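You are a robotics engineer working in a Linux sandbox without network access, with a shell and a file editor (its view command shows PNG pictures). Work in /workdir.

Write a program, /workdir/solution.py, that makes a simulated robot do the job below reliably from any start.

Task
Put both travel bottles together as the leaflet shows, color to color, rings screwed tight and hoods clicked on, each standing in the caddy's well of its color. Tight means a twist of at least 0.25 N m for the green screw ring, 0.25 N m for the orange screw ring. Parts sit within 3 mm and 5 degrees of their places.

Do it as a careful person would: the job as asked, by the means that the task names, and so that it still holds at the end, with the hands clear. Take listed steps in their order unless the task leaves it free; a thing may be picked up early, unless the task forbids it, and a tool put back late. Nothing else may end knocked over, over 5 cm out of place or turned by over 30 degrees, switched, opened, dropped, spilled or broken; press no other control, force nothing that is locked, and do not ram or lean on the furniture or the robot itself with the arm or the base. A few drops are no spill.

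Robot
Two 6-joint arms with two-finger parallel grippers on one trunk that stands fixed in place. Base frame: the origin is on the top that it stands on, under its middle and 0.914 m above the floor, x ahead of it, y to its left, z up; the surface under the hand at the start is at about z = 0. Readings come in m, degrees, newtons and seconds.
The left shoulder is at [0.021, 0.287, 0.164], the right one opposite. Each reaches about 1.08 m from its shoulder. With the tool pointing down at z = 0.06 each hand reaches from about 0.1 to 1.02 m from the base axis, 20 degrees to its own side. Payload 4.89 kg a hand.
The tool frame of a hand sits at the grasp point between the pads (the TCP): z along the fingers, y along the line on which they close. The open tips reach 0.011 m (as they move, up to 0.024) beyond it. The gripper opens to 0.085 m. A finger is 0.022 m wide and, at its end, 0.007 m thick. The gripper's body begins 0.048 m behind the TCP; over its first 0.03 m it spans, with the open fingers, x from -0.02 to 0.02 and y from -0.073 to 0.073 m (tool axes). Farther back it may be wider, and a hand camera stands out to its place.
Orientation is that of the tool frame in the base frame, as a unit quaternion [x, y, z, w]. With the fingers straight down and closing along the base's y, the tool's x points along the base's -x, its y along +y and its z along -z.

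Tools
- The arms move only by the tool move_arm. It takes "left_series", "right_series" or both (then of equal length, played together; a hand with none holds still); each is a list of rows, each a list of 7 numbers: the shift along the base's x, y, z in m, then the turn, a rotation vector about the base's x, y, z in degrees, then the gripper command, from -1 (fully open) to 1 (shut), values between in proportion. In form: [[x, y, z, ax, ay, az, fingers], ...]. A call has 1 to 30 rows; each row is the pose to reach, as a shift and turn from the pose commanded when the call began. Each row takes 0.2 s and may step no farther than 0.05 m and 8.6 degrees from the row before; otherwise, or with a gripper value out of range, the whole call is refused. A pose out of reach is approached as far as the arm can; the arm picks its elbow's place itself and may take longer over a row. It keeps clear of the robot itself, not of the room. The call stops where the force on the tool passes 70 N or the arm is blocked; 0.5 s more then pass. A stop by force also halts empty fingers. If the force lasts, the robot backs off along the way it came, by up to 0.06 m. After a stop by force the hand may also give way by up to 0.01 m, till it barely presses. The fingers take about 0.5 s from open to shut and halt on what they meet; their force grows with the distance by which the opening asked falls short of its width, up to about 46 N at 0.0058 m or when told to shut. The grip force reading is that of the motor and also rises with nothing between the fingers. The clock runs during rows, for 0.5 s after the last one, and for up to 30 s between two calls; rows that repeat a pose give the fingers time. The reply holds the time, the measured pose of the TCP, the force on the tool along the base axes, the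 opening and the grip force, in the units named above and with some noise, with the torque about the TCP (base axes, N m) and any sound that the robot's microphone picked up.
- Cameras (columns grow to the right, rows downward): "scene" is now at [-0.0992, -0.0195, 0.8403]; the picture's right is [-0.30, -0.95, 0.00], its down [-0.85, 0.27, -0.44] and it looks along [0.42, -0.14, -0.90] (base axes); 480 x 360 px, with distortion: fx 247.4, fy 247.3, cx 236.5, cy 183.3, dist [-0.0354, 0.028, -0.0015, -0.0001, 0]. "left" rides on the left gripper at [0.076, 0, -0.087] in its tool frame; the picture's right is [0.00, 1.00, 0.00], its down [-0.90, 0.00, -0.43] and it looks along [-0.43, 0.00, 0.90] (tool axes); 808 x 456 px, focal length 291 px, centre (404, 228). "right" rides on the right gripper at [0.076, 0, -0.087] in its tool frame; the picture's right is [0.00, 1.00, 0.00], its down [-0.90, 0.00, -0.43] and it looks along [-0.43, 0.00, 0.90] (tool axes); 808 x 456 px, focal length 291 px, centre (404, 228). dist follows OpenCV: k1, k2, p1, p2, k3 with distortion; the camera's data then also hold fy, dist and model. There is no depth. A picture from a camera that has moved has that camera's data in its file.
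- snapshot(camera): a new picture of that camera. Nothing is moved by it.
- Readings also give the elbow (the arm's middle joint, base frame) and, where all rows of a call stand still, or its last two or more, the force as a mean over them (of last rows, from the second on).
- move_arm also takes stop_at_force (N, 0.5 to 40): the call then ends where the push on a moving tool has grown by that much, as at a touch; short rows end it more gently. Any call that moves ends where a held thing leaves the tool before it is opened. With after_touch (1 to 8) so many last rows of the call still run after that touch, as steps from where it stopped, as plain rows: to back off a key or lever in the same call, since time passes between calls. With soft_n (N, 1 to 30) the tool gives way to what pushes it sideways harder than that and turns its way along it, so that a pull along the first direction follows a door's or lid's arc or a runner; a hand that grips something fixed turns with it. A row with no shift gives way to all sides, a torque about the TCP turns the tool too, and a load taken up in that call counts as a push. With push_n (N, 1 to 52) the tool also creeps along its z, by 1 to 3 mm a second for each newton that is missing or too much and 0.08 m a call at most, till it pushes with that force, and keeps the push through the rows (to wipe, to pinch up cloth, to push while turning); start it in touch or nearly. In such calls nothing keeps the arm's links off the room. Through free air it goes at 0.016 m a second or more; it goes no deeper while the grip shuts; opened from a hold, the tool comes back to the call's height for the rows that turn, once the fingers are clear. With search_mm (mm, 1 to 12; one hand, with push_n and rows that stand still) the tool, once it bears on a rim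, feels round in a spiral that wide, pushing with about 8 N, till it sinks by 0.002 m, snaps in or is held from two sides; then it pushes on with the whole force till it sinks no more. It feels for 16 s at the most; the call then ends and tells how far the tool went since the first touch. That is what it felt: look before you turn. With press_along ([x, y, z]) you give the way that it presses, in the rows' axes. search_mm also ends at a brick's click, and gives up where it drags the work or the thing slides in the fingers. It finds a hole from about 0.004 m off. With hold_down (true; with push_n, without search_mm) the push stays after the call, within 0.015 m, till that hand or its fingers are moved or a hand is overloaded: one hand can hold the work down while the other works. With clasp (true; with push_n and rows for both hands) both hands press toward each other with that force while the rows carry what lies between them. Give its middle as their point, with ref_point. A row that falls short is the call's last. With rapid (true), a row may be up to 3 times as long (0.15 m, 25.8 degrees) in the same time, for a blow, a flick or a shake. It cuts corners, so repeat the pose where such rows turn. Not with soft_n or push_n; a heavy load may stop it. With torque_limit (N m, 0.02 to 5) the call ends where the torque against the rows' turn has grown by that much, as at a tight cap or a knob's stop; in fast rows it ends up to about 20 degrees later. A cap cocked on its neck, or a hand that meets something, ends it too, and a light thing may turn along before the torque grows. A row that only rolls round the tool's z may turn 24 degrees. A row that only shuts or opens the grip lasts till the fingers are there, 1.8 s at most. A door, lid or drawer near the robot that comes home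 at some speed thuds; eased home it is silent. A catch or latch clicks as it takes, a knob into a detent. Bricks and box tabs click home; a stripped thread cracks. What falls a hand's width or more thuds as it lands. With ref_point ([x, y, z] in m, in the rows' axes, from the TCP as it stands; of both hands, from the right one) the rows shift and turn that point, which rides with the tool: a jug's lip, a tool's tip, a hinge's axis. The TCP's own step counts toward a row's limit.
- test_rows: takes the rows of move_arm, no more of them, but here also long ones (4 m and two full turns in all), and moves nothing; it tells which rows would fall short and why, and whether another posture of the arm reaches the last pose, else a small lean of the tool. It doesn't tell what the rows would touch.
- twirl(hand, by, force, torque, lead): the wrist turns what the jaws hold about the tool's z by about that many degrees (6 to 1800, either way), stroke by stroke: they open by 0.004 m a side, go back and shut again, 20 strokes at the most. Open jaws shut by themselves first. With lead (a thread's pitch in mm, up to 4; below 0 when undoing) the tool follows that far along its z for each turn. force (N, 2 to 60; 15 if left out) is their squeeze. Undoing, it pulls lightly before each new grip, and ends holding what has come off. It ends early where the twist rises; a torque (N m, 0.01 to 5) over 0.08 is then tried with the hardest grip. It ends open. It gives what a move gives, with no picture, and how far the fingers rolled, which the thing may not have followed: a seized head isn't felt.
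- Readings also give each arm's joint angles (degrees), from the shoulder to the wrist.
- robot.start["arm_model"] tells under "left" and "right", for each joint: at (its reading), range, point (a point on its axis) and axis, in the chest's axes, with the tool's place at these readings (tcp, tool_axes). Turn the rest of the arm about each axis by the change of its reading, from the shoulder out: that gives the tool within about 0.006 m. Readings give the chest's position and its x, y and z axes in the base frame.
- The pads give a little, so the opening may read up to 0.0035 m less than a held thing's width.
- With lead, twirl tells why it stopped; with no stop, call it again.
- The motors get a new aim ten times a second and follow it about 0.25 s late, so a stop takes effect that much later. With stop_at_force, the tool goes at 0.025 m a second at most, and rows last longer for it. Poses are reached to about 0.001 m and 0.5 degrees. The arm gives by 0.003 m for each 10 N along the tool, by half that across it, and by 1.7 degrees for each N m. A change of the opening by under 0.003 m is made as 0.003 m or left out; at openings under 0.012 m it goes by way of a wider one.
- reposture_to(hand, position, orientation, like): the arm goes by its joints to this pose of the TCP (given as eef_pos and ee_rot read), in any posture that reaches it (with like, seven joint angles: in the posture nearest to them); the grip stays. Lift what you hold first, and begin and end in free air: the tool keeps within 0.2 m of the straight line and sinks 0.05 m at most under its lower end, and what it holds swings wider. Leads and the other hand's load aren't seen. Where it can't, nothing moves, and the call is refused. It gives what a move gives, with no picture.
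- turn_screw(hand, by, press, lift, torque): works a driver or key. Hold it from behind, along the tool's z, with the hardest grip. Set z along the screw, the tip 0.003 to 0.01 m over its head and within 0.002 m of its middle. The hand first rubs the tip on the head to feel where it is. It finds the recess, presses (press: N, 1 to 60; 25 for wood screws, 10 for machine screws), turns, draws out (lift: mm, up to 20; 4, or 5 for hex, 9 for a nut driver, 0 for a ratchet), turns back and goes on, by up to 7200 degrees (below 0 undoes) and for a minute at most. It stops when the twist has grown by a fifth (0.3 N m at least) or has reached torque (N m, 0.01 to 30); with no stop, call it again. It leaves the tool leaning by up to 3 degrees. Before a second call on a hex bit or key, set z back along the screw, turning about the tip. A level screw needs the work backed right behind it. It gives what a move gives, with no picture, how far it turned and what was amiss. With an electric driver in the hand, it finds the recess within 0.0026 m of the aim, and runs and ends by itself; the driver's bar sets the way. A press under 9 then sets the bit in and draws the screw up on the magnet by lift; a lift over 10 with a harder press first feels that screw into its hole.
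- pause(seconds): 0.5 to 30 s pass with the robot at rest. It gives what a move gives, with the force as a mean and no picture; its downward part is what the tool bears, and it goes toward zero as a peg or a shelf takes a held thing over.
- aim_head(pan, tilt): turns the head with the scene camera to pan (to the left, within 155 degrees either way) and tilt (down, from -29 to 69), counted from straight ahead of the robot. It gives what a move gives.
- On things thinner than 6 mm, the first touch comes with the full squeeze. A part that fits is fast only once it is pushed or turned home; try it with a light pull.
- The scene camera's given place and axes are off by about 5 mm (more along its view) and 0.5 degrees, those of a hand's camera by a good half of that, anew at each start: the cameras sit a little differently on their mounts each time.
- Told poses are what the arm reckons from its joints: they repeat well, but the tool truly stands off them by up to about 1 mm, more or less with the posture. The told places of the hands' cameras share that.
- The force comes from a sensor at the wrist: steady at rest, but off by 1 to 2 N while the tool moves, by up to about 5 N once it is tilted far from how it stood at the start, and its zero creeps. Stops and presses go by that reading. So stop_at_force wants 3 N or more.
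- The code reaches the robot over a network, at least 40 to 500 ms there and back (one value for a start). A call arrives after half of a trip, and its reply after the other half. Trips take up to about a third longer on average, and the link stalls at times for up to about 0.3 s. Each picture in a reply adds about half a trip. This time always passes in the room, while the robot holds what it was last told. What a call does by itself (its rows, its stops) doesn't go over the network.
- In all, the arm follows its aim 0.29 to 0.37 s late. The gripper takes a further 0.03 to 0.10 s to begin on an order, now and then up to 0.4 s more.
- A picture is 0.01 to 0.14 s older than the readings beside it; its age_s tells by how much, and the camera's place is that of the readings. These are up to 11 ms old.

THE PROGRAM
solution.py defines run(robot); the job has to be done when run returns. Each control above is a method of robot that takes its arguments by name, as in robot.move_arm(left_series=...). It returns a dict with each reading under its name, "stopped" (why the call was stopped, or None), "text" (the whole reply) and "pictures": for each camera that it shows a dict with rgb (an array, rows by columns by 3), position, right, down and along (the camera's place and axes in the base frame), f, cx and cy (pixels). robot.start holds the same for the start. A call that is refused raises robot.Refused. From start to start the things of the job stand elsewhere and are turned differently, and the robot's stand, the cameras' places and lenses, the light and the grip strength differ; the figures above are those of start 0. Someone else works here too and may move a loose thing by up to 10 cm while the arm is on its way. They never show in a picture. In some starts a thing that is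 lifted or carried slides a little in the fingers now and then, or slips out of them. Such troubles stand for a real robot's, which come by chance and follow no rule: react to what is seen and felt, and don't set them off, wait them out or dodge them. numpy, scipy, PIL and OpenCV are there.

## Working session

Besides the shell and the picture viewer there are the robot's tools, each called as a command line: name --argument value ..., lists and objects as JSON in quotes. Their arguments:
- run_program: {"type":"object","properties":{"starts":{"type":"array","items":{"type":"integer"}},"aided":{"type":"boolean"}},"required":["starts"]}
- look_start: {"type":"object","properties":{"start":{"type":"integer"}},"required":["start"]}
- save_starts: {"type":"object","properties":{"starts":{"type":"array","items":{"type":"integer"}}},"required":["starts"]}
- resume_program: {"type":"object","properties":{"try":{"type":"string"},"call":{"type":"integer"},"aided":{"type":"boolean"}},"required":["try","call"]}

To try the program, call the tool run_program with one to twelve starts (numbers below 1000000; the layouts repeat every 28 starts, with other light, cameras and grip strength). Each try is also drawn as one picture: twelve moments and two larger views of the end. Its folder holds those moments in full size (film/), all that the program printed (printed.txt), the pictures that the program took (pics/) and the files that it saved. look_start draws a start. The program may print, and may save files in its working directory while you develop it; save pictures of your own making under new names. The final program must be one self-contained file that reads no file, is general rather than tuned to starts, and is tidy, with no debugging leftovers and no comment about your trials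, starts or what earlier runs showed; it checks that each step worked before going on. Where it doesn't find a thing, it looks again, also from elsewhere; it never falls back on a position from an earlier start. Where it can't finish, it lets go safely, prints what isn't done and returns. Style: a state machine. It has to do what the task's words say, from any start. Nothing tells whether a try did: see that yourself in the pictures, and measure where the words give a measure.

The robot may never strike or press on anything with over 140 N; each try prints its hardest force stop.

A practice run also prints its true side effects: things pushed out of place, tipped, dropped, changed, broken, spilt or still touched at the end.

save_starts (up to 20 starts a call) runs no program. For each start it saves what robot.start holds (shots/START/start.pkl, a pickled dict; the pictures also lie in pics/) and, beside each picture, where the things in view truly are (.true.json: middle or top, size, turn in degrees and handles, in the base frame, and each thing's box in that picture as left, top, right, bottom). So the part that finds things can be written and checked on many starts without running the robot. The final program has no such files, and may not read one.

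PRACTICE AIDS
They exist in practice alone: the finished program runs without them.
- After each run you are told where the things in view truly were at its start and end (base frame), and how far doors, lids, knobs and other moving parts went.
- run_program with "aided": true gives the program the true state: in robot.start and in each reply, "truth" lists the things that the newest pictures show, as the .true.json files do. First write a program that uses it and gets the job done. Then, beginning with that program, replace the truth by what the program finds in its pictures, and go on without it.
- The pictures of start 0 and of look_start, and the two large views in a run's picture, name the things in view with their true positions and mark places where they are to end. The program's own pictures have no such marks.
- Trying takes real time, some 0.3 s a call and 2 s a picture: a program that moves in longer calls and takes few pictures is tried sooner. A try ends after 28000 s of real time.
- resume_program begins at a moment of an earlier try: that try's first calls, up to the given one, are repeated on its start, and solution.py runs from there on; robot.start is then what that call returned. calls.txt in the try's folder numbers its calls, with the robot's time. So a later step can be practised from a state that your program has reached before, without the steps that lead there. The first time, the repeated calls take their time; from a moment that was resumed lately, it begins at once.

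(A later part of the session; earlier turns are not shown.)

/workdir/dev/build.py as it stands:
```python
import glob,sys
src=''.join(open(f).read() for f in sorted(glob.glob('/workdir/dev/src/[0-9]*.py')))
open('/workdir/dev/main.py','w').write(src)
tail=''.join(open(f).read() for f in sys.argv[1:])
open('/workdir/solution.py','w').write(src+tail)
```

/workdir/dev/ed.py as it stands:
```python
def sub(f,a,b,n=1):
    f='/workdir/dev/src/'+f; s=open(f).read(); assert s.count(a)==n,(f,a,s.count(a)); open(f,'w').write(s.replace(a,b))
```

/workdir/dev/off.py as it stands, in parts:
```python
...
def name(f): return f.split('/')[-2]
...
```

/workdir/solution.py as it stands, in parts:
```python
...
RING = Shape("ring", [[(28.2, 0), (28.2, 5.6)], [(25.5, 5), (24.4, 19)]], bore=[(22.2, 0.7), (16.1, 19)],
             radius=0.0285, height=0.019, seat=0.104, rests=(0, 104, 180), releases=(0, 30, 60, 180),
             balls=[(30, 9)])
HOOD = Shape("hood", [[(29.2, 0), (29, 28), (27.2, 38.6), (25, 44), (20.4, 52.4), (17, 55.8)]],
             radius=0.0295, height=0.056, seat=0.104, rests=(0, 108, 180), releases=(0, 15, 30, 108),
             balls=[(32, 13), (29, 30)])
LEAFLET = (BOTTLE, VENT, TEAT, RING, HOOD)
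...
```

```bash
cd /workdir && cat dev/src/50_job.py
```

```text
# ---------------------------------------------------------------- the job

# Survey views of the right hand: the camera's place, its heading and how far it looks ahead.
NEAR_VIEWS = (((0.46, -0.46, 0.50), 0, -15), ((0.60, -0.15, 0.48), 0, -5), ((0.29, 0.02, 0.47), 20, -10),
              ((0.33, -0.22, 0.45), 90, 0), ((0.18, -0.15, 0.45), 0, 30), ((0.36, -0.30, 0.45), -70, 5))
FAR_VIEWS = (((0.48, -0.66, 0.49), 0, -15), ((0.30, -0.64, 0.46), 70, 20),
             ((0.74, -0.36, 0.46), 145, 25), ((0.75, -0.07, 0.46), 175, 15))
ENOUGH_VIEWS = 3
TOUCH = 6.0             # N
TIGHT = 0.40            # N m, well over the 0.25 that is asked for
THREAD = 540            # degrees by which a ring turns until it is tight
SCREWED_DOWN = 0.098    # height of a tight ring's foot
PATIENCE = 12           # setbacks in a row
MOST_STATES = 400


def view_posture(hand, place, heading, ahead):
    pose = tool_pose((0, 0, 0), heading * MIRROR[hand][1], ahead + np.degrees(np.arcsin(CAMERA_MOUNT[0, 2])))
    return inverse(hand, shifted(pose, place * MIRROR[hand] - (pose @ CAMERA_MOUNT)[:3, 3]))[0]


class Job:
    """The state machine. Each state is a method that returns the next state."""

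    def __init__(self, robot):
        self.body = Body(robot)
        self.scene = Scene(self.body)
        self.planner = GraspPlanner(self.body, self.scene)
        self.surveyed = False
        self.inspected = False
        self.fastened = set()
        self.turned = Counter()     # degrees by which each ring has been screwed on
        self.stack = None           # the stack that is being worked on
        self.transfer = None        # the part that is being moved, and how
        self.cramped = []           # parts that the fingers found no room round,
        self.push = None            # and how one of them is to be freed
        self.hand = HANDS[0]        # the working hand,
        self.dock = None            # where it is headed,
        self.way_back = None        # and where it is in free air again
        self.record = 0             # the most steps that have been done,
        self.setbacks = 0           # and the setbacks since then

    def run(self, state):
        try:
            for _ in range(MOST_STATES):
                try:
                    state = state()
                except Trouble as trouble:
                    print(f"Setback: {trouble}.")
                    self.setbacks += 1
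                    state = self.recover
                self.note_progress()
                if state is None or self.setbacks > PATIENCE:
                    break
        finally:
            self.finish()

    def note_progress(self):
        steps = self.surveyed + sum(map(len, self.scene.stacks.values())) + len(self.fastened)
        if steps > self.record:
            self.record, self.setbacks = steps, 0
            self.planner.start_afresh()

    # ------------------------------------------------------------ small moves

    def go(self, hand, posture):
        if not self.planner.travel(hand, posture):
            raise Trouble(f"there is no clear way for the {hand} arm")

    def take_turn(self, hand, park=PARK):
        """Gives a hand the room by parking the other."""
        if not self.planner.travel(OTHER[hand], park):
            self.go(hand, PARK)
            self.go(OTHER[hand], park)
        self.hand = hand

    def view(self, hand, views, pictures):
        """Adds pictures from high above; after a setback they are taken from other places."""
        parks = [park for side, park, _ in self.planner.waiting_arms(PARK_PANS) if side == hand]
        self.take_turn(hand, *parks[:1])
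        if hand != self.scene.holder:
            self.body.asked[hand] = OPEN
        for place, heading, ahead in views:
            x, y, turn = min(self.setbacks, 3) * self.planner.random.uniform(-1, 1, 3) * [0.02, 0.02, 10]
            if self.planner.travel(hand, view_posture(hand, np.add(place, (x, y, 0)), heading + turn, ahead)):
                pictures.append(self.scene.picture(hand))

    def creep(self, goal, step=0.005):
        """Moves the working hand slowly; tells whether it met nothing."""
        return self.body.slide(self.hand, goal, step=step, stop_at_force=TOUCH)

    def back_out(self):
        if self.way_back is not None and not self.body.slide(self.hand, self.way_back, step=0.015):
            raise Trouble(f"the {self.hand} hand was stopped on its way out: {self.body.reading['stopped']}")
        self.way_back = None

    def let_go(self):
        grip = self.transfer.grip
        self.scene.release()
        self.body.grip(self.hand, min(grip.width + 0.016, grip.wide))
        self.back_out()

    def check_place(self, thing):
        """Looks where a loose thing lies; tells how far that is from where it was thought to be."""
        before = thing.centre
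        if not self.scene.refit(thing, [self.scene.picture(self.hand)], thing.shape.seen):
            thing.pose = None
            raise Trouble(f"the {thing} is not where it was")
        return np.linalg.norm(thing.centre - before)

    def check_hold(self, picture):
        """Makes sure that the part is still between the fingers, and measures whether it has slid."""
        if not self.body.gripping(self.hand):
            raise Trouble(f"the {self.scene.held} has slipped out")
        self.scene.refit_held(picture)

    def check_stack(self, picture):
        """Measures where the stack's axis is; a hand that leans far has to go by the last look at it."""
        score = self.scene.align(self.stack, [picture], with_top=True)
        if score is not None and score <= WELL.seen and self.setbacks < 3:
            self.stack[0].pose = None
            raise Trouble(f"the {self.stack[0]} is not where it was")
        return self.stack[0].centre

    # ------------------------------------------------------------ states: looking

    def survey(self):
        """Calibrates the cameras, finds the things and maps the counter."""
        body, scene = self.body, self.scene
        pictures = [scene.picture(hand) for hand in HANDS]
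        for hand in HANDS:
            body.slide(hand, shifted(body.pose(hand), UP * (0.38 - body.pose(hand)[2, 3])))
        for hand in HANDS:
            if self.planner.travel(hand, parked(body.joints(hand)[0])):
                pictures.append(scene.picture(hand))
        for hand in sorted(HANDS, key=lambda hand: -body.joints(hand)[0]):
            self.go(hand, PARK)
        for hand in HANDS:
            self.view(hand, NEAR_VIEWS, pictures)
        scene.calibrate(pictures)
        # The far views swing the shoulders round, so what stands beside them has to be known first.
        scene.locate(pictures, FOUND)
        for hand in reversed(HANDS):
            self.view(hand, FAR_VIEWS, pictures)
        scene.locate(pictures, FOUND)
        scene.chart(pictures)
        self.surveyed = True
        return self.choose

    def glance(self):
        """Looks for a missing bottle from where the hand is, for the shoulders could not swing over it."""
        body, scene, hand = self.body, self.scene, self.hand
        bottles = [thing for thing in scene.missing() if thing.shape is BOTTLE]
        if bottles:
            pictures = [scene.picture(hand)]
            above = inverse(hand, shifted(body.pose(hand), 0.15 * UP))[0]
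            if not np.isnan(above).any() and self.planner.travel(hand, above):
                pictures.append(scene.picture(hand))
            for bottle in bottles:
                score, pose = search(bottle, pictures, scene.known())
                bottle.pose = pose if score > FOUND and pose[2, 2] > 0.99 else None
        return self.search

    def search(self):
        """Looks over the counter again, from more and more places while doubts are left."""
        scene, stuck = self.scene, self.setbacks % 3 == 2 and not self.scene.held
        first, pictures = OTHER.get(scene.holder, self.hand), []
        for hand, views, least in ((first, NEAR_VIEWS, SURE), (OTHER[first], NEAR_VIEWS, LIKELY),
                                   (OTHER[first], FAR_VIEWS, LIKELY), (first, FAR_VIEWS, FOUND)):
            self.view(hand, views, pictures)
            if len(pictures) >= ENOUGH_VIEWS:
                scene.locate(pictures, least)
                if not scene.missing() and not stuck:
                    return self.choose
        if len(pictures) < ENOUGH_VIEWS:
            raise Trouble("the hands cannot get a view of the counter")
        if scene.missing():
            raise Trouble("I cannot find the " + " or the ".join(map(str, scene.missing())))
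        scene.chart(pictures)
        return self.choose

    def choose(self):
        """Settles the leaflet's next step."""
        scene, planner, self.dock = self.scene, self.planner, None
        if scene.missing():
            return self.search
        if scene.held:
            return self.carry
        for self.stack in scene.stacks.values():
            top = self.stack[-1]
            if top.shape in (RING, HOOD) and top not in self.fastened:
                return self.screw if top.shape is RING else self.press
        done = min(len(stack) for stack in scene.stacks.values()) - 1
        if done == len(LEAFLET):
            return self.inspect
        while self.cramped:
            part = self.cramped.pop()
            self.push = planner.best_push(part) if part in scene.loose() else None
            if self.push:
                return self.nudge
        shape, awkward = LEAFLET[done], []
        for self.stack in scene.stacks.values():
            parts = [part for part in scene.loose() if part.shape is shape and due(part, self.stack)]
            target = upright(self.stack[0].centre, shape.seat)
            self.transfer = planner.best_transfer(parts, GRIPS[shape], target, self.stack)
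            if self.transfer:
                return self.approach
            awkward += [part for part in parts if planner.reachable(part, target, self.stack)]
        neighbours = [other for part in awkward for other in scene.loose()
                      if other is not part and part.distance(other.centre) < 0.07]
        for part in awkward + neighbours:
            self.transfer = planner.best_detour(part)
            if self.transfer:
                return self.approach
        self.cramped = awkward if planner.daring else []
        raise planner.dead_end(f"I find no clear grasp for a {shape.name}")

    # ------------------------------------------------------------ states: moving a part

    def approach(self):
        """Brings the open hand over the part, and looks whether that is still there."""
        transfer, thing = self.transfer, self.transfer.thing
        self.take_turn(transfer.hand, transfer.park)
        self.body.asked[self.hand], self.dock = transfer.grip.wide, transfer.pick
        self.go(self.hand, self.dock.hover)
        relative = np.linalg.inv(thing.pose) @ self.dock.pose
        if self.check_place(thing) > 0.005 and self.setbacks < 6:
            self.setbacks += 1
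            return self.choose
        self.dock.pose = thing.pose @ relative
        return self.grasp

    def grasp(self):
        """Goes down round the part, centres on it, grips it and lifts it."""
        body, scene, hand, dock = self.body, self.scene, self.hand, self.dock
        thing, grip = self.transfer.thing, self.transfer.grip
        self.way_back = shifted(dock.pose, dock.way_out)
        body.slide(hand, self.way_back)
        if not self.creep(dock.pose):
            self.cramped = [thing]
            raise Trouble(f"the hand met something on its way to the {thing}")
        relative = np.linalg.inv(thing.pose) @ dock.pose
        self.check_place(thing)
        self.creep(thing.pose @ relative)
        width = body.grip(hand, grip.squeeze)
        if abs(width - grip.width) > 0.004 or not body.gripping(hand):
            body.grip(hand, grip.wide)
            raise Trouble(f"the fingers did not get a good grip on the {thing}")
        scene.take(thing, hand)
        self.dock, body.clicks = None, 0
        self.back_out()
        self.check_hold(scene.picture(hand))
        return self.carry

    def carry(self):
        """Takes the part over its stack or, failing that, over a free spot of the counter."""
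        body, scene, planner, transfer = self.body, self.scene, self.planner, self.transfer
        hand, thing = scene.holder, scene.held
        self.take_turn(hand, transfer.park)
        options = [(self.set_down, target, ()) for target in transfer.spots + planner.free_places(thing)]
        if transfer.tries and due(thing, self.stack):
            options.insert(0, (self.seat, upright(self.stack[0].centre, thing.shape.seat), self.stack))
        for state, target, stack in options:
            docks = planner.put_docks(hand, thing, transfer.grip, scene.in_hand, target, body.balls(OTHER[hand]), stack)
            docks.sort(key=lambda dock: dock.cost + np.abs(dock.hover - body.joints(hand)).sum() / 300)
            for dock in docks[:4]:
                if planner.travel(hand, dock.hover):
                    self.dock = dock
                    return state
        raise planner.dead_end(f"there is no clear way to carry the {thing}")

    def seat(self):
        """Lines the part up over the stack, lowers it into its place and lets go."""
        body, scene, hand, thing = self.body, self.scene, self.hand, self.scene.held
        picture = scene.picture(hand)
        self.check_hold(picture)
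        target = upright(self.check_stack(picture), thing.shape.seat)
        target[:3, :3] = Rotation.align_vectors([UP], [thing.pose[:3, 2]])[0].as_matrix() @ thing.pose[:3, :3]
        goal = target @ np.linalg.inv(scene.in_hand)
        self.way_back = shifted(goal, HOVER * UP)
        body.slide(hand, self.way_back)
        self.creep(shifted(goal, 0.006 * UP))
        if body.pose(hand)[2, 3] < goal[2, 3] + 0.011:
            self.creep(goal, step=0.002)
        short = body.pose(hand)[2, 3] - goal[2, 3]
        if short > 0.0035:
            self.transfer.tries -= 1
            raise Trouble(f"the {thing} stopped {1000 * short:.0f} mm short of its place")
        self.let_go()
        return self.verify

    def verify(self):
        """Looks whether the part sits in its place."""
        thing, picture = self.transfer.thing, self.scene.picture(self.hand)
        thing.pose = upright(self.stack[0].centre, thing.shape.seat)
        self.scene.align(self.stack, [picture], with_top=True)
        if not self.scene.sits(thing, self.stack[-1], [picture], thing.shape.seen):
            thing.pose = None
            raise Trouble(f"the {thing} does not sit in its place")
        self.stack.append(thing)
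        return self.choose

    def set_down(self):
        """Lowers the part until it touches, and lets go."""
        body, scene, hand = self.body, self.scene, self.hand
        outline = transform(body.pose(hand) @ scene.in_hand, circles(sum(scene.held.shape.body, [])))
        self.way_back = body.aim[hand]
        self.creep(shifted(self.way_back, -outline[..., 2].min() * UP), step=0.003)
        self.planner.cleared.add(scene.held)
        self.let_go()
        self.dock = self.transfer.thing.pose = None
        self.setbacks += 1
        return self.search

    def nudge(self):
        """Pushes a part out of a tight corner with the finger tips."""
        body, push, dock = self.body, self.push, self.push.start
        self.take_turn(push.hand, push.park)
        body.grip(self.hand, PUSHER)
        self.dock = dock
        self.go(self.hand, dock.hover)
        self.way_back = shifted(dock.pose, dock.way_out)
        if not self.creep(dock.pose):
            self.cramped = [push.thing] * (self.setbacks % 2)
            raise Trouble(f"the hand met something on its way behind the {push.thing}")
        self.dock = push.thing.pose = None
        self.creep(shifted(dock.pose, push.shift), step=0.003)
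        body.slide(self.hand, dock.pose, step=0.015)
        self.back_out()
        self.go(self.hand, PARK)
        self.setbacks += 1
        return self.search

    # ------------------------------------------------------------ states: fastening

    def screw(self):
        """Turns the ring down stroke by stroke until it is tight."""
        body, scene, ring = self.body, self.scene, self.stack[-1]
        hand, park, self.dock, sweep = self.planner.best_strokes(ring, self.stack)
        self.take_turn(hand, park)
        body.asked[hand] = LOOSE_ON_RING
        self.go(hand, self.dock.hover)
        grasp = self.dock.pose.copy()
        grasp[:2, 3] = self.check_stack(scene.picture(hand))[:2]
        self.way_back = shifted(grasp, HOVER * UP)
        body.slide(hand, self.way_back)
        for _ in range(int(2 * THREAD / sweep) + 1):
            start = shifted(grasp, -0.005 * np.clip(self.turned[ring] / THREAD, 0, 1) * UP)
            if not self.creep(start):
                raise Trouble(f"the hand met something on its way to the {ring}")
            if abs(body.grip(hand, 0.04) - GRIPS[RING].width) > 0.005:
                raise Trouble(f"the fingers did not get a good grip on the {ring}")
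            angle, tight = self.stroke(ring, sweep)
            if tight and self.turned[ring] < 0.7 * THREAD and self.setbacks < 3:
                self.stroke(ring, -angle)
                raise Trouble(f"the {ring} jammed before it was down")
            body.grip(hand, LOOSE_ON_RING)
            if tight:
                break
            level = shifted(start, UP * (body.aim[hand][2, 3] - start[2, 3]))
            body.follow(hand, [level @ spun(part) for part in np.linspace(angle, 0, 40)])
        else:
            raise Trouble(f"the {ring} does not tighten")
        self.back_out()
        ring.pose = upright(ring.centre, SCREWED_DOWN)
        self.fastened.add(ring)
        self.check_stack(scene.picture(hand))
        return self.choose

    def stroke(self, ring, sweep):
        """One clockwise turn of the wrist: how far it went, and whether the twist stopped it.

        The hand presses down meanwhile, so that the bottle does not turn along.
        """
        body, hand = self.body, self.hand
        first = body.joints(hand)[5]
        rows = [(0, 0, 0, 0, 0, -angle) for angle in np.r_[0, 0, np.linspace(0, sweep, int(abs(sweep) / 6.7) + 2)]]
        push = 32 if self.turned[ring] < 1.3 * THREAD else 50
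        body.send(hand, rows, push_n=push, torque_limit=TIGHT if sweep > 0 else 2 * TIGHT)
        angle, reason = np.sign(sweep) * abs(body.joints(hand)[5] - first), body.reading["stopped"]
        self.turned[ring] += angle
        self.way_back = shifted(body.pose(hand), HOVER * UP)
        self.ease()
        if reason and "torque" not in reason:
            raise Trouble(f"the turn was stopped: {reason}")
        return angle, bool(reason)

    def ease(self):
        """Takes the push off the working hand."""
        for _ in range(3):
            push = self.body.force(self.hand)[2]
            if push < 4:
                break
            self.body.send(self.hand, [(0, 0, 0.00042 * push, 0, 0, 0)] * 2)

    def press(self):
        """Presses the hood home with the shut fingers, harder and harder until it clicks."""
        body, scene, hood = self.body, self.scene, self.stack[-1]
        hand, park, self.dock = self.planner.best_press(hood, self.stack)
        self.take_turn(hand, park)
        self.go(hand, self.dock.hover)
        goal = self.dock.pose.copy()
        goal[:2, 3] = self.check_stack(scene.picture(hand))[:2]
        body.grip(hand, 0.0)
        self.way_back = shifted(goal, self.dock.way_out)
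        body.slide(hand, shifted(goal, 0.02 * UP))
        touched = not self.creep(shifted(goal, -0.005 * UP), step=0.003)
        for force in (15, 28, 40, 52):
            if touched and not body.clicks:
                body.send(hand, np.zeros((10, 6)), push_n=force)
                self.ease()
        self.back_out()
        body.grip(hand, OPEN)
        if not body.clicks:
            if self.setbacks or not touched:
                self.stack.pop()
            raise Trouble(f"the {hood} does not click")
        body.clicks = 0
        self.fastened.add(hood)
        self.check_stack(scene.picture(hand))
        return self.choose

    # ------------------------------------------------------------ states: endings

    def recover(self):
        """Gets the working hand clear, and looks round again unless it still holds its part."""
        body, scene, hand = self.body, self.scene, self.hand
        if self.dock:
            self.planner.shunned.append((hand, self.dock.hover))
        if scene.held and not body.gripping(scene.holder):
            scene.release().pose = None
        with suppress(Trouble):
            if hand != scene.holder and body.gripping(hand):
                body.grip(hand, min(body.width(hand) + 0.016, OPEN))
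            self.back_out()
        self.dock = self.way_back = None
        if not self.surveyed:
            return self.survey
        return self.choose if scene.held else self.glance

    def inspect(self):
        """Takes a last look at both bottles."""
        pictures = []
        self.view(self.hand, NEAR_VIEWS, pictures)
        for colour, stack in self.scene.stacks.items():
            if ((self.scene.align(stack, pictures, with_top=True) or 0) < FOUND
                    or not self.scene.sits(stack[-1], stack[-2], pictures, SURE)):
                raise Trouble(f"I cannot see the {colour} bottle whole in its well")
        self.inspected = True

    def finish(self):
        """Sets down whatever is still held, parks the hands and tells how far the job got."""
        self.recover()
        if self.scene.held:
            self.hand, self.transfer.tries = self.scene.holder, 0
            with suppress(Trouble):
                self.carry()
            with suppress(Trouble):
                self.set_down()
        for hand in (self.hand, OTHER[self.hand]):
            with suppress(Trouble):
                self.go(hand, PARK)
        if self.inspected:
            print("Both bottles are put together and stand in their wells.")
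            return
        for colour, (_, *parts) in self.scene.stacks.items():
            steps = [f"fasten the {part.shape.name}" for part in parts[LEAFLET.index(RING):] if part not in self.fastened]
            steps += [f"put in the {shape.name}" for shape in LEAFLET[len(parts):]]
            print(f"Not done for the {colour} bottle: {', '.join(steps) or 'the last check'}.")


def run(robot):
    job = Job(robot)
    job.run(job.survey)
```

```bash
cd /workdir && cat dev/src/20_picture.py dev/src/25_map.py dev/src/32_carve.py
```

```text
# ---------------------------------------------------------------- pictures

COUNTER_COLOUR = np.array([140.0, 116.0, 90.0])


@dataclass
class Camera:
    """What the survey has taught about a hand camera."""
    mount: np.ndarray = field(default_factory=make_pose)
    gain: np.ndarray = field(default_factory=lambda: np.ones(3))


def draw(canvas, polygon, value):
    cv2.fillConvexPoly(canvas, np.round(np.clip(polygon, -4000, 4000) * 16).astype(np.int32), value, shift=4)


def hull(pixels):
    """Indices of the corners of the convex hull, clockwise in the picture."""
    return cv2.convexHull(pixels.astype(np.float32), returnPoints=False).ravel()


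class Picture:
    """A hand camera's picture, with the robot's own outline in it."""

    def __init__(self, hand, shot, body, camera):
        self.hand, self.camera = hand, camera
        self.rgb = np.asarray(shot["rgb"])
        self.size = self.rgb.shape[1::-1]
        self.lens = np.array([[shot["f"], 0, shot["cx"] - 0.5],
                              [0, shot["f"], shot["cy"] - 0.5], [0, 0, 1]])
        self.told = make_pose(shot["position"])
        axes = np.column_stack([shot["right"], shot["down"], shot["along"]])
        self.told[:3, :3] = Rotation.from_matrix(axes).as_matrix()
        self.tool = body.pose(hand)
        self.opening = body.width(hand)
        self.robot = np.vstack([TRUNK, body.balls(OTHER[hand]), body.balls(hand)[:np.argmax(links("wrist1"))]])

    @property
    def pose(self):
        return self.told @ self.camera.mount

    def develop(self):
        """Works out how strongly each colour shows (-100 to 100) and how far off the robot is (cm)."""
        gain = self.camera.gain.astype(np.float32)
        smooth = cv2.GaussianBlur(np.minimum(self.rgb * gain, 255 * gain.min()), (0, 0), 0.7)
        light = smooth.max(2)
        red, green, blue = (smooth / (np.minimum(light, 125)[..., None] + 10)).transpose(2, 0, 1)
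        tint = np.maximum(np.abs(red - blue), 1.3 * np.abs(2 * green - red - blue))
        tones = {"green": (np.minimum(green - red, green - blue) - 0.06) / 0.15,
                 "orange": np.minimum((red - green - 0.25) / 0.15, (red - blue - 0.5) / 0.27),
                 "blue": np.minimum((blue - red - 0.15) / 0.25, (blue - green) / 0.1),
                 "grey": np.minimum((0.31 - tint) / 0.16, (light - 38) / 16)}
        self.tones = {name: np.int16(100 * np.clip(tone, -1, 1)) for name, tone in tones.items()}
        self.robot_depth = np.full(self.rgb.shape[:2], 255, np.uint8)
        pixels, depths = self.project(self.robot[:, :3])
        rim = circles([(1000, 0)])[0, ::3]
        for k in np.argsort(-depths):
            if depths[k] > 1.5 * self.robot[k, 3]:
                facing = Rotation.align_vectors([self.robot[k, :3] - self.pose[:3, 3]], [UP])[0]
                edge = self.robot[k, :3] + facing.apply(rim) * (self.robot[k, 3] + 0.004)
                draw(self.robot_depth, self.project(edge)[0], 100 * depths[k])
        pad, tip = self.opening / 2, finger_reach(self.opening)
        blocks = [(0.012, [(y, z) for y in (pad - 0.0015, pad + 0.009) for z in (tip - 0.001, tip - 0.04)]),
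                  (0.016, [(pad - 0.002, tip - 0.036), (pad + 0.02, tip - 0.034), (0.7 * pad + 0.048, -0.05),
                           (0.01, -0.062), (0.07, -0.07)]),
                  (0.018, [(0.0, -0.054), (0.03, -0.052), (0.0, -0.07), (0.03, -0.07)])]
        for (half, corners), side in itertools.product(blocks, (1, -1)):
            points = np.array([(x, side * y, z) for y, z in corners for x in (-half, half)])
            pixels = self.project(transform(self.tool, points))[0]
            draw(self.robot_depth, pixels[hull(pixels)], 0)
        return self

    def project(self, points):
        """Pixels and depths of points."""
        pose = self.pose
        seen = (points - pose[:3, 3]) @ pose[:3, :3] @ self.lens.T
        return seen[..., :2] / np.maximum(seen[..., 2:], 1e-4), seen[..., 2]

    def cast(self, pixels, height=0.0):
        """Where the rays through pixels meet a level plane."""
        pose = self.pose
        rays = ((pixels - self.lens[:2, 2]) / self.lens[0, 0]) @ pose[:3, :2].T + pose[:3, 2]
        return pose[:3, 3] + rays * (height - pose[2, 3]) / np.minimum(rays[..., 2:], -1e-3)

    def sample(self, image, pixels):
        """The image's values at pixels; zero outside it."""
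        flat = np.clip(pixels, -9, 9999).astype(np.float32).reshape(-1, pixels.shape[-2], 2)
        values = cv2.remap(image, flat, None, cv2.INTER_LINEAR)
        return values.reshape(pixels.shape[:-1] + image.shape[2:]).astype(float)

    def plane(self, height, cell):
        """The homography from the cells of a level grid to pixels."""
        to_camera = np.linalg.inv(self.pose)[:3]
        grid = np.array([[0, cell, GRID_ORIGIN[0]], [cell, 0, GRID_ORIGIN[1]], [0, 0, height], [0, 0, 1]])
        return self.lens @ to_camera @ grid

    def depths(self, height, cell):
        """How far in front of the camera the cells of a level grid lie."""
        rows, columns = (np.arange(round(n * CELL / cell), dtype=np.float32) for n in GRID_SIZE[:2])
        per_column, per_row, first = self.plane(height, cell)[2].astype(np.float32)
        return np.add.outer(per_row * rows, per_column * columns) + first

    def flatten(self, image, height, cell):
        """The image as it falls on a level grid; rows run along x, columns along y."""
        depths = self.depths(height, cell)
        flat = cv2.warpPerspective(image, self.plane(height, cell), depths.shape[::-1],
                                   flags=cv2.INTER_LINEAR | cv2.WARP_INVERSE_MAP)
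        flat[depths < 0.02] = 0
        return flat


# ---------------------------------------------------------------- calibration and the map

GRAIN = 0.002


def grain(picture):
    """The counter's fine texture as seen from above, evened out in contrast."""
    grey = cv2.cvtColor(picture.rgb, cv2.COLOR_RGB2GRAY).astype(np.float32)
    flat = np.log(picture.flatten(grey, 0.0, GRAIN) + 20)
    detail = cv2.GaussianBlur(flat, (0, 0), 0.8) - cv2.GaussianBlur(flat, (0, 0), 2.5)
    detail /= np.sqrt(cv2.GaussianBlur(detail ** 2, (0, 0), 3) + 0.008 ** 2)
    inside = np.zeros(grey.shape, np.float32)
    inside[4:-4, 4:-4] = 1
    return np.tanh(detail) * picture.flatten(inside, 0.0, GRAIN)


def likeness(a, b, spread):
    """Local correlation of two textures."""
    def mean(image):
        return cv2.GaussianBlur(image, (0, 0), spread)
    return mean(a * b) / np.sqrt((mean(a * a) + 0.03) * (mean(b * b) + 0.03))


def apart(pictures):
    """Index pairs of pictures that were taken from different places."""
    return [(i, j) for i, j in itertools.combinations(range(len(pictures)), 2)
            if np.linalg.norm(pictures[i].told[:3, 3] - pictures[j].told[:3, 3]) > 0.08]


# Edges of an open finger's pad that the camera sees against the background (tool frame).
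PAD_EDGES = np.array([((0.011, 0.0440, 0.0080), (0.011, 0.0475, 0.0080)),
                      ((0.007, 0.0414, 0.0080), (-0.006, 0.0414, 0.0080)),
                      ((-0.0097, 0.0422, 0.003), (-0.0097, 0.0422, -0.013))])


def pad_marks(pictures):
    """For each pad edge: its middle, and a pixel and the normal of the line that it is seen on."""
    grey = np.mean([picture.rgb for picture in pictures], axis=(0, 3)).astype(np.float32)
    picture, steps, marks = pictures[-1], np.arange(-10, 10, 0.1), []
    for side in ([1, 1, 1], [1, -1, 1]):
        inner = picture.project(transform(picture.tool, np.array([0.002, 0.045, -0.005]) * side))[0]
        for ends in PAD_EDGES * side:
            points = transform(picture.tool, np.linspace(*ends, 7))
            pixels = picture.project(points)[0]
            normal = unit(pixels[-1] - pixels[0])[::-1] * [-1, 1]
            normal *= np.sign(normal @ (pixels[0] - inner))
            across = picture.sample(grey, pixels[:, None] + steps[:, None] * normal).mean(0)
            step = steps[ndimage.gaussian_filter1d(across, 8, order=1).argmax()]
            marks.append((picture, points[3], pixels[3] + step * normal, normal))
    return marks


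def common_spots(pictures, levels):
    """For pairs of pictures, the pixels at which both show the same bits of the counter."""
    textures = [(128 + 120 * grain(picture)).astype(np.uint8) for picture in pictures]
    spots = np.mgrid[10:textures[0].shape[1] - 10:22, 10:textures[0].shape[0] - 10:22]
    spots = spots.reshape(2, -1).T.astype(np.float32)
    lively = [cv2.blur(cv2.absdiff(t, 128), (21, 21))[tuple(spots.astype(int).T[::-1])] > 50
              for t in textures]
    matches = []
    for i, j in apart(pictures):
        here = spots[lively[i] & lively[j]]
        if len(here) < 10:
            continue
        there, found, error = cv2.calcOpticalFlowPyrLK(
            textures[i], textures[j], here, None, winSize=(21, 21), maxLevel=levels)
        good = (found[:, 0] > 0) & (error[:, 0] < 36) & (np.abs(there - here).max(1) < 8)
        if good.sum() >= 5:
            matches.append([(pictures[k], cv2.perspectiveTransform(
                cells[good][None].astype(float), pictures[k].plane(0.0, GRAIN))[0])
                for k, cells in ((i, here), (j, there))])
    if sum(len(match[0][1]) for match in matches) < 200:
        raise Trouble("the counter shows too little texture to line the pictures up")
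    return matches


def mismatch(matches):
    """By how many mm the pictures disagree on where their common spots lie."""
    return 1000 * np.concatenate([(a.cast(here) - b.cast(there))[:, :2].ravel()
                                  for (a, here), (b, there) in matches])


def calibrate(pictures, cameras):
    """Corrects the cameras' mounts by the counter's texture and by the open fingers' pads."""
    def misfit(values):
        for hand, v in zip(HANDS, values.reshape(2, 6)):
            cameras[hand].mount = make_pose(v[:3] / 1000, v[3:] / 500)
        pads = [(picture.project(point)[0] - pixel) @ normal for picture, point, pixel, normal in marks]
        return np.concatenate([mismatch(matches), np.repeat(pads, 400), 0.1 * values])

    marks = []
    for levels in (1, 0):
        matches = common_spots(pictures, levels)
        misfit(least_squares(misfit, np.zeros(12), loss="soft_l1").x)
        marks = [mark for hand in HANDS for mark in pad_marks([p for p in pictures if p.hand == hand])]


def line_up(pictures):
    """Turns each picture a little, so that all agree on the counter's texture."""
    def misfit(values):
        for picture, pose, turn in zip(pictures, told, values.reshape(-1, 3)):
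            picture.told = pose @ make_pose(turn=turn / 500)
        return np.concatenate([mismatch(matches), 3 * values])

    told, matches = [picture.told for picture in pictures], common_spots(pictures, 1)
    misfit(least_squares(misfit, np.zeros(3 * len(pictures)), loss="soft_l1", max_nfev=6).x)


def bare_counter(pictures):
    """For each picture, the cells in which it sees the same texture as two others do."""
    textures = [grain(picture) for picture in pictures]
    votes = np.zeros((len(pictures), *textures[0].shape), np.uint8)
    for i, j in apart(pictures):
        alike = likeness(textures[i], textures[j], 3.0) > 0.62
        votes[[i, j]] += alike
    disc = cv2.getStructuringElement(cv2.MORPH_ELLIPSE, (7, 7))
    return [cv2.morphologyEx((vote >= 2).astype(np.uint8), cv2.MORPH_OPEN, disc) for vote in votes]


def balance(pictures, counter, cameras):
    """Sets each camera's gain by the colour in which it sees the counter."""
    for hand in HANDS:
        seen = [picture.flatten(picture.rgb, 0.0, GRAIN)[bare > 0]
                for picture, bare in zip(pictures, counter) if picture.hand == hand]
        cameras[hand].gain = COUNTER_COLOUR / np.median(np.vstack(seen), axis=0)


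def lines_of_sight(picture, bare, things):
    """For each pixel, the depth up to which the way is seen to be free."""
    sight = 9.0 * cv2.warpPerspective(bare, picture.plane(0.0, GRAIN), picture.size).astype(np.float32)
    pixels = np.dstack(np.meshgrid(*map(np.arange, picture.size)))
    sight[picture.cast(pixels)[..., 0] < GRID_ORIGIN[0]] = 0
    for thing in things:
        view = Silhouette(picture, thing, thing.pose, things)
        if view.usable and view.overlap() > 0.65:
            wider = 1000 * thing.shape.radius + 7
            _, pixels = view.polygon(thing.pose, [(wider, -3), (wider, 1000 * thing.shape.height + 3)])
            patch = np.zeros_like(sight)
            draw(patch, pixels, view.depth + thing.shape.radius)
            sight = np.maximum(sight, patch)
    sight[picture.robot_depth == 0] = 0
    return sight


class Carving:
    """Which cells up to CEILING the pictures look through, to the counter or to a known thing."""

    def __init__(self):
        self.free, self.well_free, self.in_view = np.zeros((3, *GRID_SIZE), np.int16)
        self.counter = np.zeros(GRID_SIZE[:2], np.uint8)

    def add(self, pictures, bare_cells, things):
        seen = np.argwhere(np.max(bare_cells, axis=0))[::7, ::-1] * GRAIN / CELL
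        draw(self.counter, seen[hull(seen)], 1)
        for picture, bare in zip(pictures, bare_cells):
            sight = lines_of_sight(picture, bare, things)
            for layer in range(int(CEILING / CELL)):
                height = layer * CELL
                depths = np.abs(picture.depths(height, CELL))
                through = np.uint8(picture.flatten(sight, height, CELL) > depths)
                self.free[..., layer] += through
                self.well_free[..., layer] += cv2.erode(through, None) if height > 0.08 else through
                self.in_view[..., layer] += picture.flatten(picture.robot_depth, height, CELL) > 250

    def solid(self, things):
        """The cells that something other than the robot and the things may fill."""
        glimpsed = self.free > 0.04 * self.in_view
        # Open frames let some sight through, and low down free space is seen from most sides.
        hidden = ~glimpsed | ((self.free <= 0.25 * self.in_view) & (CELL * np.arange(GRID_SIZE[2]) < 0.08))
        cells = np.nonzero((hidden | (self.well_free == 0)) & (self.in_view >= 2))
        points = GRID_ORIGIN + CELL * np.column_stack(cells)
        explained = (points[:, 0] < 0.12) | on_robot(points, 0.09)
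        for thing in things:
            explained |= thing.distance(points) < 0.008
            if thing.shape is WELL:
                # The work needs the room round the wells, so there a glimpse has to do.
                explained |= glimpsed[cells] & (np.linalg.norm((points - thing.centre)[:, :2], axis=1) < 0.07)
        doubtful = np.zeros(GRID_SIZE, bool)
        doubtful[cells] = ~explained
        solid = ndimage.binary_opening(doubtful & hidden, np.ones((2, 2, 2)))

        # Whatever is there stands on the counter and overhangs its foot only so far.
        feet = solid[..., 1] & solid[..., 4] & ndimage.binary_erosion(self.counter, iterations=5)
        overhang = 0.015 + 0.35 * CELL * np.arange(GRID_SIZE[2])
        solid &= ndimage.distance_transform_edt(~feet, CELL)[..., None] < overhang
        lumps = ndimage.label(solid)[0]
        solid &= np.isin(lumps, lumps[..., :5])
        # The edge of a thin sheet slips between the cells, so the lumps grow where there is doubt.
        return ndimage.binary_dilation(solid, np.ones((3, 3, 3)), 3, doubtful)
```

```bash
cd /workdir && cat dev/src/30_find.py
```

```text
# ---------------------------------------------------------------- finding things

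PATCH = 96
EDGE_WEIGHT = 0.1


class Silhouette:
    """How a thing at a given pose would show in a picture, drawn on a small square patch."""

    def __init__(self, picture, thing, pose, others):
        shape = thing.shape
        self.picture, self.tone = picture, picture.tones[thing.colour]
        self.usable = False
        middle, self.depth = picture.project(transform(pose, UP * shape.height / 2))
        if self.depth < 0.06 or np.any(middle < -30) or np.any(middle > np.add(picture.size, 30)):
            return
        self.solids = [self.polygon(pose, piece) for piece in shape.pieces]
        self.holes = [self.polygon(pose, [end]) for end in shape.bore or []]
        corners = np.vstack([pixels for _, pixels in self.solids])
        self.zoom = PATCH / (1.4 * np.ptp(corners, axis=0).max())
        self.corner = (corners.min(0) + corners.max(0) - PATCH / self.zoom) / 2
        self.mask = self.paint(self.solids).max(0)
        self.doubtful = np.zeros_like(self.mask)    # where the colour may show for another reason
        if shape.glass:
            # The band's outside shows well, its inside only dimly.
            level = 1000 * transform(np.linalg.inv(pose), picture.pose[:3, 3])[2]
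            low, high = shape.pieces[0]
            ends = [self.polygon(pose, [end]) for end in (low, high)]
            self.holes = [end for end, faces in zip(ends, (level < low[1], level > high[1])) if faces]
            self.doubtful = self.mask & ~self.paint(ends).min(0)
        if self.holes:
            self.mask = self.mask & ~self.paint(self.holes).min(0)
        self.visible = self.cut(picture.robot_depth) > 100 * self.depth
        for other in others:
            spot, depth = picture.project(other.centre)
            near = np.linalg.norm(spot - middle) * min(depth, self.depth) < 0.12 * picture.lens[0, 0]
            if other is not thing and depth > 0.05 and near:
                if depth < self.depth or (other.shape, other.colour) == (shape, thing.colour):
                    self.visible &= ~self.cover(other.pose, other.shape.body)
                elif other.colour == thing.colour:
                    self.doubtful |= self.cover(other.pose, other.shape.pieces)
        self.shown = (self.mask & self.visible).sum()
        self.usable = self.shown > max(0.25 * self.mask.sum(), 25 * self.zoom ** 2)

    def cover(self, pose, profiles):
        return self.paint([self.polygon(pose, profile) for profile in profiles]).max(0)

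    def polygon(self, pose, profile):
        points = transform(pose, circles(profile)).reshape(-1, 3)
        pixels = self.picture.project(points)[0]
        corners = hull(pixels)
        return points[corners], pixels[corners]

    def paint(self, polygons):
        layers = np.zeros((len(polygons), PATCH, PATCH), np.uint8)
        for layer, (_, pixels) in zip(layers, polygons):
            draw(layer, (pixels - self.corner) * self.zoom, 1)
        return layers > 0

    def cut(self, image):
        scaling = np.column_stack([np.eye(2) / self.zoom, self.corner])
        return cv2.warpAffine(image, scaling, (PATCH, PATCH), flags=cv2.INTER_LINEAR | cv2.WARP_INVERSE_MAP)

    def overlap(self):
        """How well the colour fills the silhouette and stays within it, from 0 to 1."""
        tone = np.clip(0.02 * self.cut(self.tone) - 0.4, 0, 1) * self.visible
        inside = cv2.distanceTransform(self.mask.astype(np.uint8), cv2.DIST_L2, 3)
        outside = cv2.distanceTransform((~self.mask).astype(np.uint8), cv2.DIST_L2, 3)
        core = (inside > 0.5 * self.zoom + 0.5) & self.visible
        fringe = (outside > 0.7 * self.zoom + 0.5) & (outside < 12) & ~self.doubtful
        return tone[core].sum() / (core.sum() + tone[fringe].sum() + 1)

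    def edges(self, reach):
        """Points of the outline, their outward normals, and how far out the colour's edge is seen."""
        points, pixels, normals = [], [], []
        for sign, polygons in ((1, self.solids), (-1, self.holes)):
            for corners, spots in polygons:
                ring = np.hstack([corners, spots])
                ring = np.vstack([ring, ring[:1]])
                length = np.r_[0, np.linalg.norm(np.diff(ring[:, 3:], axis=0), axis=1).cumsum()]
                marks = np.arange(0, length[-1], 2.0)
                here, after = (np.column_stack([np.interp(marks + ahead, length, column) for column in ring.T])
                               for ahead in (0, 0.05))
                points.append(here[:, :3])
                pixels.append(here[:, 3:])
                normals.append(sign * unit(after[:, 3:] - here[:, 3:])[:, ::-1] * [1, -1])
        points, pixels, normals = map(np.vstack, (points, pixels, normals))

        def at(layer, offset):
            spots = np.round((pixels - self.corner) * self.zoom + offset * normals).astype(int)
            return layer[tuple(np.clip(spots, 0, PATCH - 1).T[::-1])]

        margin = 2 * self.zoom + 1
        free = at(self.mask, -2) & ~at(self.mask, 2) & at(self.visible, margin) & at(self.visible, -margin)
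        points, pixels, normals = points[free], pixels[free], normals[free]
        if not free.any():
            return points, normals, np.zeros(0)

        def across(image, offsets):
            return self.picture.sample(image, pixels[:, None] + offsets[..., None] * normals[:, None])

        span = max(reach * self.picture.lens[0, 0] / self.depth, 2.0)
        steps = np.arange(-span - 1.5, span + 1.6, 0.5)
        tone = across(self.tone, steps) / 100
        coloured = np.clip(4 * tone[:, :-6] + 0.4, 0, 1)
        drop = ndimage.uniform_filter1d(coloured * (tone[:, :-6] - tone[:, 6:]), 3, axis=1)
        best = (drop - 0.25 * np.abs(steps[3:-3]) / span).argmax(1)
        offsets = steps[3:-3][best]
        for _ in range(2):
            colours = across(self.picture.rgb, offsets[:, None] + np.linspace(-2, 2, 9))
            contrast = colours[:, 0] - colours[:, -1]
            share = np.einsum("nkc,nc->nk", colours - colours[:, -1:], contrast) / ((contrast ** 2).sum(1) + 1)[:, None]
            offsets = offsets + np.clip((share.sum(1) - 4.5) / 2, -0.8, 0.8)
        found = drop[np.arange(len(best)), best] > 0.3
        return points[found], normals[found], offsets[found]


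def silhouettes(parts, picture, others, motion):
    views = (Silhouette(picture, part, motion @ part.pose, others) for part in parts)
    return [view for view in views if view.usable]


def agreement(parts, pictures, others, motion=np.eye(4), share=0.5):
    """How well the better share of the pictures agrees with the moved parts; None if none would show them."""
    scores = []
    for views in filter(None, (silhouettes(parts, picture, others, motion) for picture in pictures)):
        areas = [view.shown / view.zoom ** 2 for view in views]
        scores.append(np.average([view.overlap() for view in views], weights=areas))
    return np.mean(sorted(scores)[-max(2, int(np.ceil(share * len(scores)))):]) if scores else None


def motions(shifts=(), turns=()):
    """Ways in which a pose may be off, each as long as its likely size."""
    return np.array([[*shift, 0, 0, 0] for shift in shifts] + [[0, 0, 0, *turn] for turn in turns])


SLIDING = motions(0.03 * np.eye(3)[:2])
ROLLING = motions(0.03 * np.eye(3)[:2], [UP])


def on_counter(pose):
    """The freedom of a part at rest."""
    return SLIDING if abs(pose[2, 2]) > 0.99 else ROLLING


def rocking(pose):
    """The freedom of a lying part that may have one end on something flat."""
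    return np.vstack([ROLLING, motions([0.001 * UP], [0.03 * np.cross(UP, pose[:3, 2])])])


def tumbling(_pose):
    """The freedom of a part that leans on something."""
    return motions(0.01 * np.eye(3), 0.3 * np.eye(3))


def fit(parts, pictures, others, freedom):
    """The motion, made up of the given ways, that brings the parts' outlines onto their edges."""
    pivot, motion, amounts = parts[0].centre, np.eye(4), np.zeros(len(freedom))
    for reach in (0.008, 0.004, 0.002, 0.001):
        slopes, misses, slack = [], [], []
        for view in (view for picture in pictures for view in silhouettes(parts, picture, others, motion)):
            points, normals, offsets = view.edges(reach)
            speeds = freedom[:, None, :3] + np.cross(freedom[:, None, 3:], points - pivot)
            flow = view.picture.project(points + 1e-3 * speeds)[0] - view.picture.project(points)[0]
            slopes.append(1e3 * (flow * normals).sum(-1).T)
            misses.append(offsets)
            slack.append(np.full(len(offsets), 0.5 + 0.15 * reach * view.picture.lens[0, 0] / view.depth))
        if sum(map(len, misses)) < 8:
            break
        slopes, misses, slack = map(np.concatenate, (slopes, misses, slack))
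        step = np.zeros(len(freedom))
        for leniency in (4, 2, 1, 1, 1):
            weights = EDGE_WEIGHT / (1 + ((misses - slopes @ step) / (leniency * slack)) ** 2) / slack ** 2
            step = np.linalg.solve(slopes.T * weights @ slopes + np.eye(len(freedom)),
                                   slopes.T @ (weights * misses) - amounts)
        amounts += step
        change = amounts @ freedom
        motion = make_pose(pivot + change[:3], change[3:]) @ make_pose(-pivot)
    return motion


WORK_AREA = np.array([[-0.12, -0.78], [0.72, 0.78]])


def well_places(well, pictures, others):
    """The few free places at which the pictures show most of a well's rim."""
    grid = np.mgrid[WORK_AREA[0, 0]:WORK_AREA[1, 0]:0.008, WORK_AREA[0, 1]:WORK_AREA[1, 1]:0.008]
    places = np.column_stack([*grid.reshape(2, -1), np.zeros(grid[0].size)])
    votes = np.zeros(len(places))
    for picture in pictures:
        tone = np.maximum(picture.tones[well.colour], 0)
        rim, around = (picture.sample(tone, picture.project(places[:, None] + ring[::4])[0]).mean(1)
                       for ring in circles([(35, 36), (52, 0)]))
        votes += np.maximum(rim - 0.5 * around, 0) ** 2
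    for other in others:
        votes[other.distance(places) < 0.02] = 0
    votes[votes < ndimage.maximum_filter(votes.reshape(grid[0].shape), 7).ravel()] = 0
    return places[np.argsort(-votes)[:4]]


def colour_middle(shape):
    return UP * np.mean(sum(shape.pieces, []), axis=0)[1] / 1000


def headed(shape, tilt, place, floor=0.0):
    """Poses of a part in one of its rests, at all headings, with its colour over a place."""
    for heading in range(0, 360, 30) if tilt % 180 else [0]:
        pose = resting(shape, (0, 0), tilt, heading)
        yield shifted(pose, np.r_[(place - transform(pose, colour_middle(shape)))[:2], floor])


def unexplained(colour, picture, others):
    """The pixels of a colour that no known thing accounts for."""
    mask = np.float32((picture.tones[colour] > 55) & (picture.robot_depth > 0))
    for other in others:
        for shape, tint in ((other.shape, other.colour), (other.shape.glass, "grey")):
            for profile in shape.pieces if shape and tint == colour else []:
                pixels, depths = picture.project(transform(other.pose, circles(profile)).reshape(-1, 3))
                if depths.min() > 0.03:
                    draw(mask, pixels[hull(pixels)], 0)
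    return mask


def colour_places(thing, tilt, floor, pictures, others):
    """The few places at which the pictures meet on a patch of the thing's colour and size."""
    shape, cell, votes, views = thing.shape, CELL / 2, 0, 2
    height = floor + transform(resting(shape, (0, 0), tilt), colour_middle(shape))[2]
    if shape.glass and not tilt:
        height -= shape.radius      # only the near side of the band shows
    for picture in pictures:
        flat = picture.flatten(unexplained(thing.colour, picture, others), height, cell)
        patch, around = (cv2.GaussianBlur(flat, (0, 0), share * shape.radius / cell) for share in (0.6, 1.5))
        votes += np.maximum(patch - 1.5 * around, 0)
        views += picture.flatten(np.float32(picture.robot_depth > 0), height, cell)
    votes /= np.sqrt(views)
    peaks = np.argwhere((votes == ndimage.maximum_filter(votes, 9)) & (votes > 0.02))
    peaks = peaks[np.argsort(-votes[tuple(peaks.T)])]
    places = GRID_ORIGIN + np.column_stack([cell * peaks, np.full(len(peaks), height)])
    free = np.all((places[:, :2] > WORK_AREA[0]) & (places[:, :2] < WORK_AREA[1]), axis=1)
    for other in others:
        # The caddy's plate round the wells is as pale as a teat.
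        free &= other.distance(places) > (0.02 if (shape, other.shape) == (TEAT, WELL) else 0.004)
    return places[free & ~on_robot(places, 0.075)][:6]


def possible(shape, pose, others):
    """Whether a part at a pose keeps out of the counter, the wells' walls and the robot's feet."""
    points = transform(pose, circles(sum(shape.body, [])))
    in_wall = [np.abs(np.linalg.norm((points - other.centre)[..., :2], axis=-1) - 0.035) < 0.003
               for other in others if other.shape is WELL]
    return (np.all(points[..., 2] > np.where(np.any(in_wall, axis=0), 0.028, -0.006))
            and not on_robot(transform(pose, UP * shape.height / 2), 0.075))


def search(thing, pictures, others, hunches=None):
    """How well the best pose for a thing is borne out, and that pose.

    The thing is sought at rest on the counter. With hunches, it may also lie on something,
    lean, or be near one of them.
    """
    shape, found = thing.shape, [(0.0, None)]

    def rating(pose):
        score = agreement([Thing(shape, thing.colour, pose)], pictures, others) or 0
        if shape.glass:
            # The band alone looks much like a well, so the pale glass has to show too.
            glass = agreement([Thing(shape.glass, "grey", pose)], pictures, others) or 0
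            score = 0.7 * score + 0.95 * glass - 0.27
        # Other things can look like a part, and parts seldom get far from the robot.
        return score - max(np.linalg.norm(pose[:2, 3]) - 0.8, 0)

    def likely(poses, count):
        ranked = sorted(((rating(pose), pose) for pose in poses), key=lambda pair: -pair[0])
        return [pose for score, pose in ranked[:count] if score > (0 if shape.glass else 0.2)]

    def guesses(tilt, floor=0.0):
        return [pose for place in colour_places(thing, tilt, floor, pictures, others)
                for pose in likely(headed(shape, tilt, place, floor), 2)]

    def consider(poses, freedoms, penalty):
        for pose in poses:
            for freedom in freedoms:
                pose = fit([Thing(shape, thing.colour, pose)], pictures, others, freedom(pose)) @ pose
            if possible(shape, pose, others):
                found.append((rating(pose) - penalty, pose))
        found.sort(key=lambda pair: -pair[0])
        return found[0]

    for tilt in shape.rests:
        freedoms = [on_counter, rocking if tilt % 180 else on_counter]
        score, pose = consider(likely(guesses(tilt), 6), freedoms, 0.02 * (tilt != 0))
        if score > 0.9 and 180 not in shape.rests:
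            break
    if score > 0.5 and (pose[2, 2] < 0.99 or score < 0.92):
        # A part that has fallen over looks much the same from several sides.
        place = transform(pose, colour_middle(shape))
        for tilt in shape.rests:
            score, pose = consider(likely(headed(shape, tilt, place), 12), [on_counter] * 2, 0.02 * (tilt != 0))
    if hunches is not None and score < 0.8:
        raised = [pose for tilt in shape.rests for floor in (0.035, 0.07) for pose in guesses(tilt, floor)]
        near = [pose for score, pose in found[:4] if score > 0.35]
        score, pose = consider(hunches + near + likely(raised, 4), [tumbling] * 2, 0.08)
    return score, pose
```

```bash
cd /workdir && python3 - <<'E'
import ast,re,collections
src=open('solution.py').read()
t=ast.parse(src)
names=collections.Counter(n.id for n in ast.walk(t) if isinstance(n,ast.Name) and isinstance(n.ctx,ast.Load))
attrs=collections.Counter(n.attr for n in ast.walk(t) if isinstance(n,ast.Attribute) and isinstance(n.ctx,ast.Load))
for n in t.body:
    if isinstance(n,(ast.Import,ast.ImportFrom)):
        for a in n.names:
            if not names[a.asname or a.name]: print('unused import',a.name)
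    elif isinstance(n,ast.Assign):
        for x in ast.walk(n.targets[0]):
            if isinstance(x,ast.Name) and not names[x.id]: print('unused const',x.id)
    elif isinstance(n,(ast.FunctionDef,ast.ClassDef)):
        if not names[n.name]: print('unused def',n.name)
        if isinstance(n,ast.ClassDef):
            for m in n.body:
                if isinstance(m,ast.FunctionDef) and not attrs[m.name] and not m.name.startswith('__'): print('unused method',n.name,m.name)
                if isinstance(m,ast.AnnAssign) and not attrs[m.target.id]: print('unused field',n.name,m.target.id)
st=set(n.attr for n in ast.walk(t) if isinstance(n,ast.Attribute) and isinstance(n.ctx,ast.Store))
print('stored never read',[a for a in st if not attrs[a]])
for f in ast.walk(t):
    if isinstance(f,ast.FunctionDef):
        loads={n.id for n in ast.walk(f) if isinstance(n,ast.Name) and isinstance(n.ctx,ast.Load)}
        stores={n.id for n in ast.walk(f) if isinstance(n,ast.Name) and isinstance(n.ctx,ast.Store)}|{a.arg for a in f.args.args}
        u=[s for s in stores-loads if s not in('_','self')]
        if u: print('unused local',f.name,u)
for i,l in enumerate(src.split('\n'),1):
    if len(l)>120: print('long',i,len(l),l.strip()[:60])
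print(re.findall(r'open\(|pickle|truth|import time',src))
E
```

```text
stored never read []
unused local tumbling ['_pose']
long 2086 122 steps = [f"fasten the {part.shape.name}" for part in parts[L
[]
```

```bash
cd /workdir && python3 - <<'E'
import sys
sys.path.insert(0,'/workdir/dev')
from ed import sub
sub('50_job.py','''            steps = [f"fasten the {part.shape.name}" for part in parts[LEAFLET.index(RING):] if part not in self.fastened]
''','''            loose = [part for part in parts if part.shape in (RING, HOOD) and part not in self.fastened]
            steps = [f"fasten the {part.shape.name}" for part in loose]
''')
E
python3 dev/build.py && python3 -c "import ast;ast.parse(open('solution.py').read())" && tail -18 solution.py && cp solution.py tmp/solution_035.py && cp -r dev/src tmp/src_035
```

```text
            with suppress(Trouble):
                self.set_down()
        for hand in (self.hand, OTHER[self.hand]):
            with suppress(Trouble):
                self.go(hand, PARK)
        if self.inspected:
            print("Both bottles are put together and stand in their wells.")
            return
        for colour, (_, *parts) in self.scene.stacks.items():
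            loose = [part for part in parts if part.shape in (RING, HOOD) and part not in self.fastened]
            steps = [f"fasten the {part.shape.name}" for part in loose]
            steps += [f"put in the {shape.name}" for shape in LEAFLET[len(parts):]]
            print(f"Not done for the {colour} bottle: {', '.join(steps) or 'the last check'}.")


def run(robot):
    job = Job(robot)
    job.run(job.survey)
```

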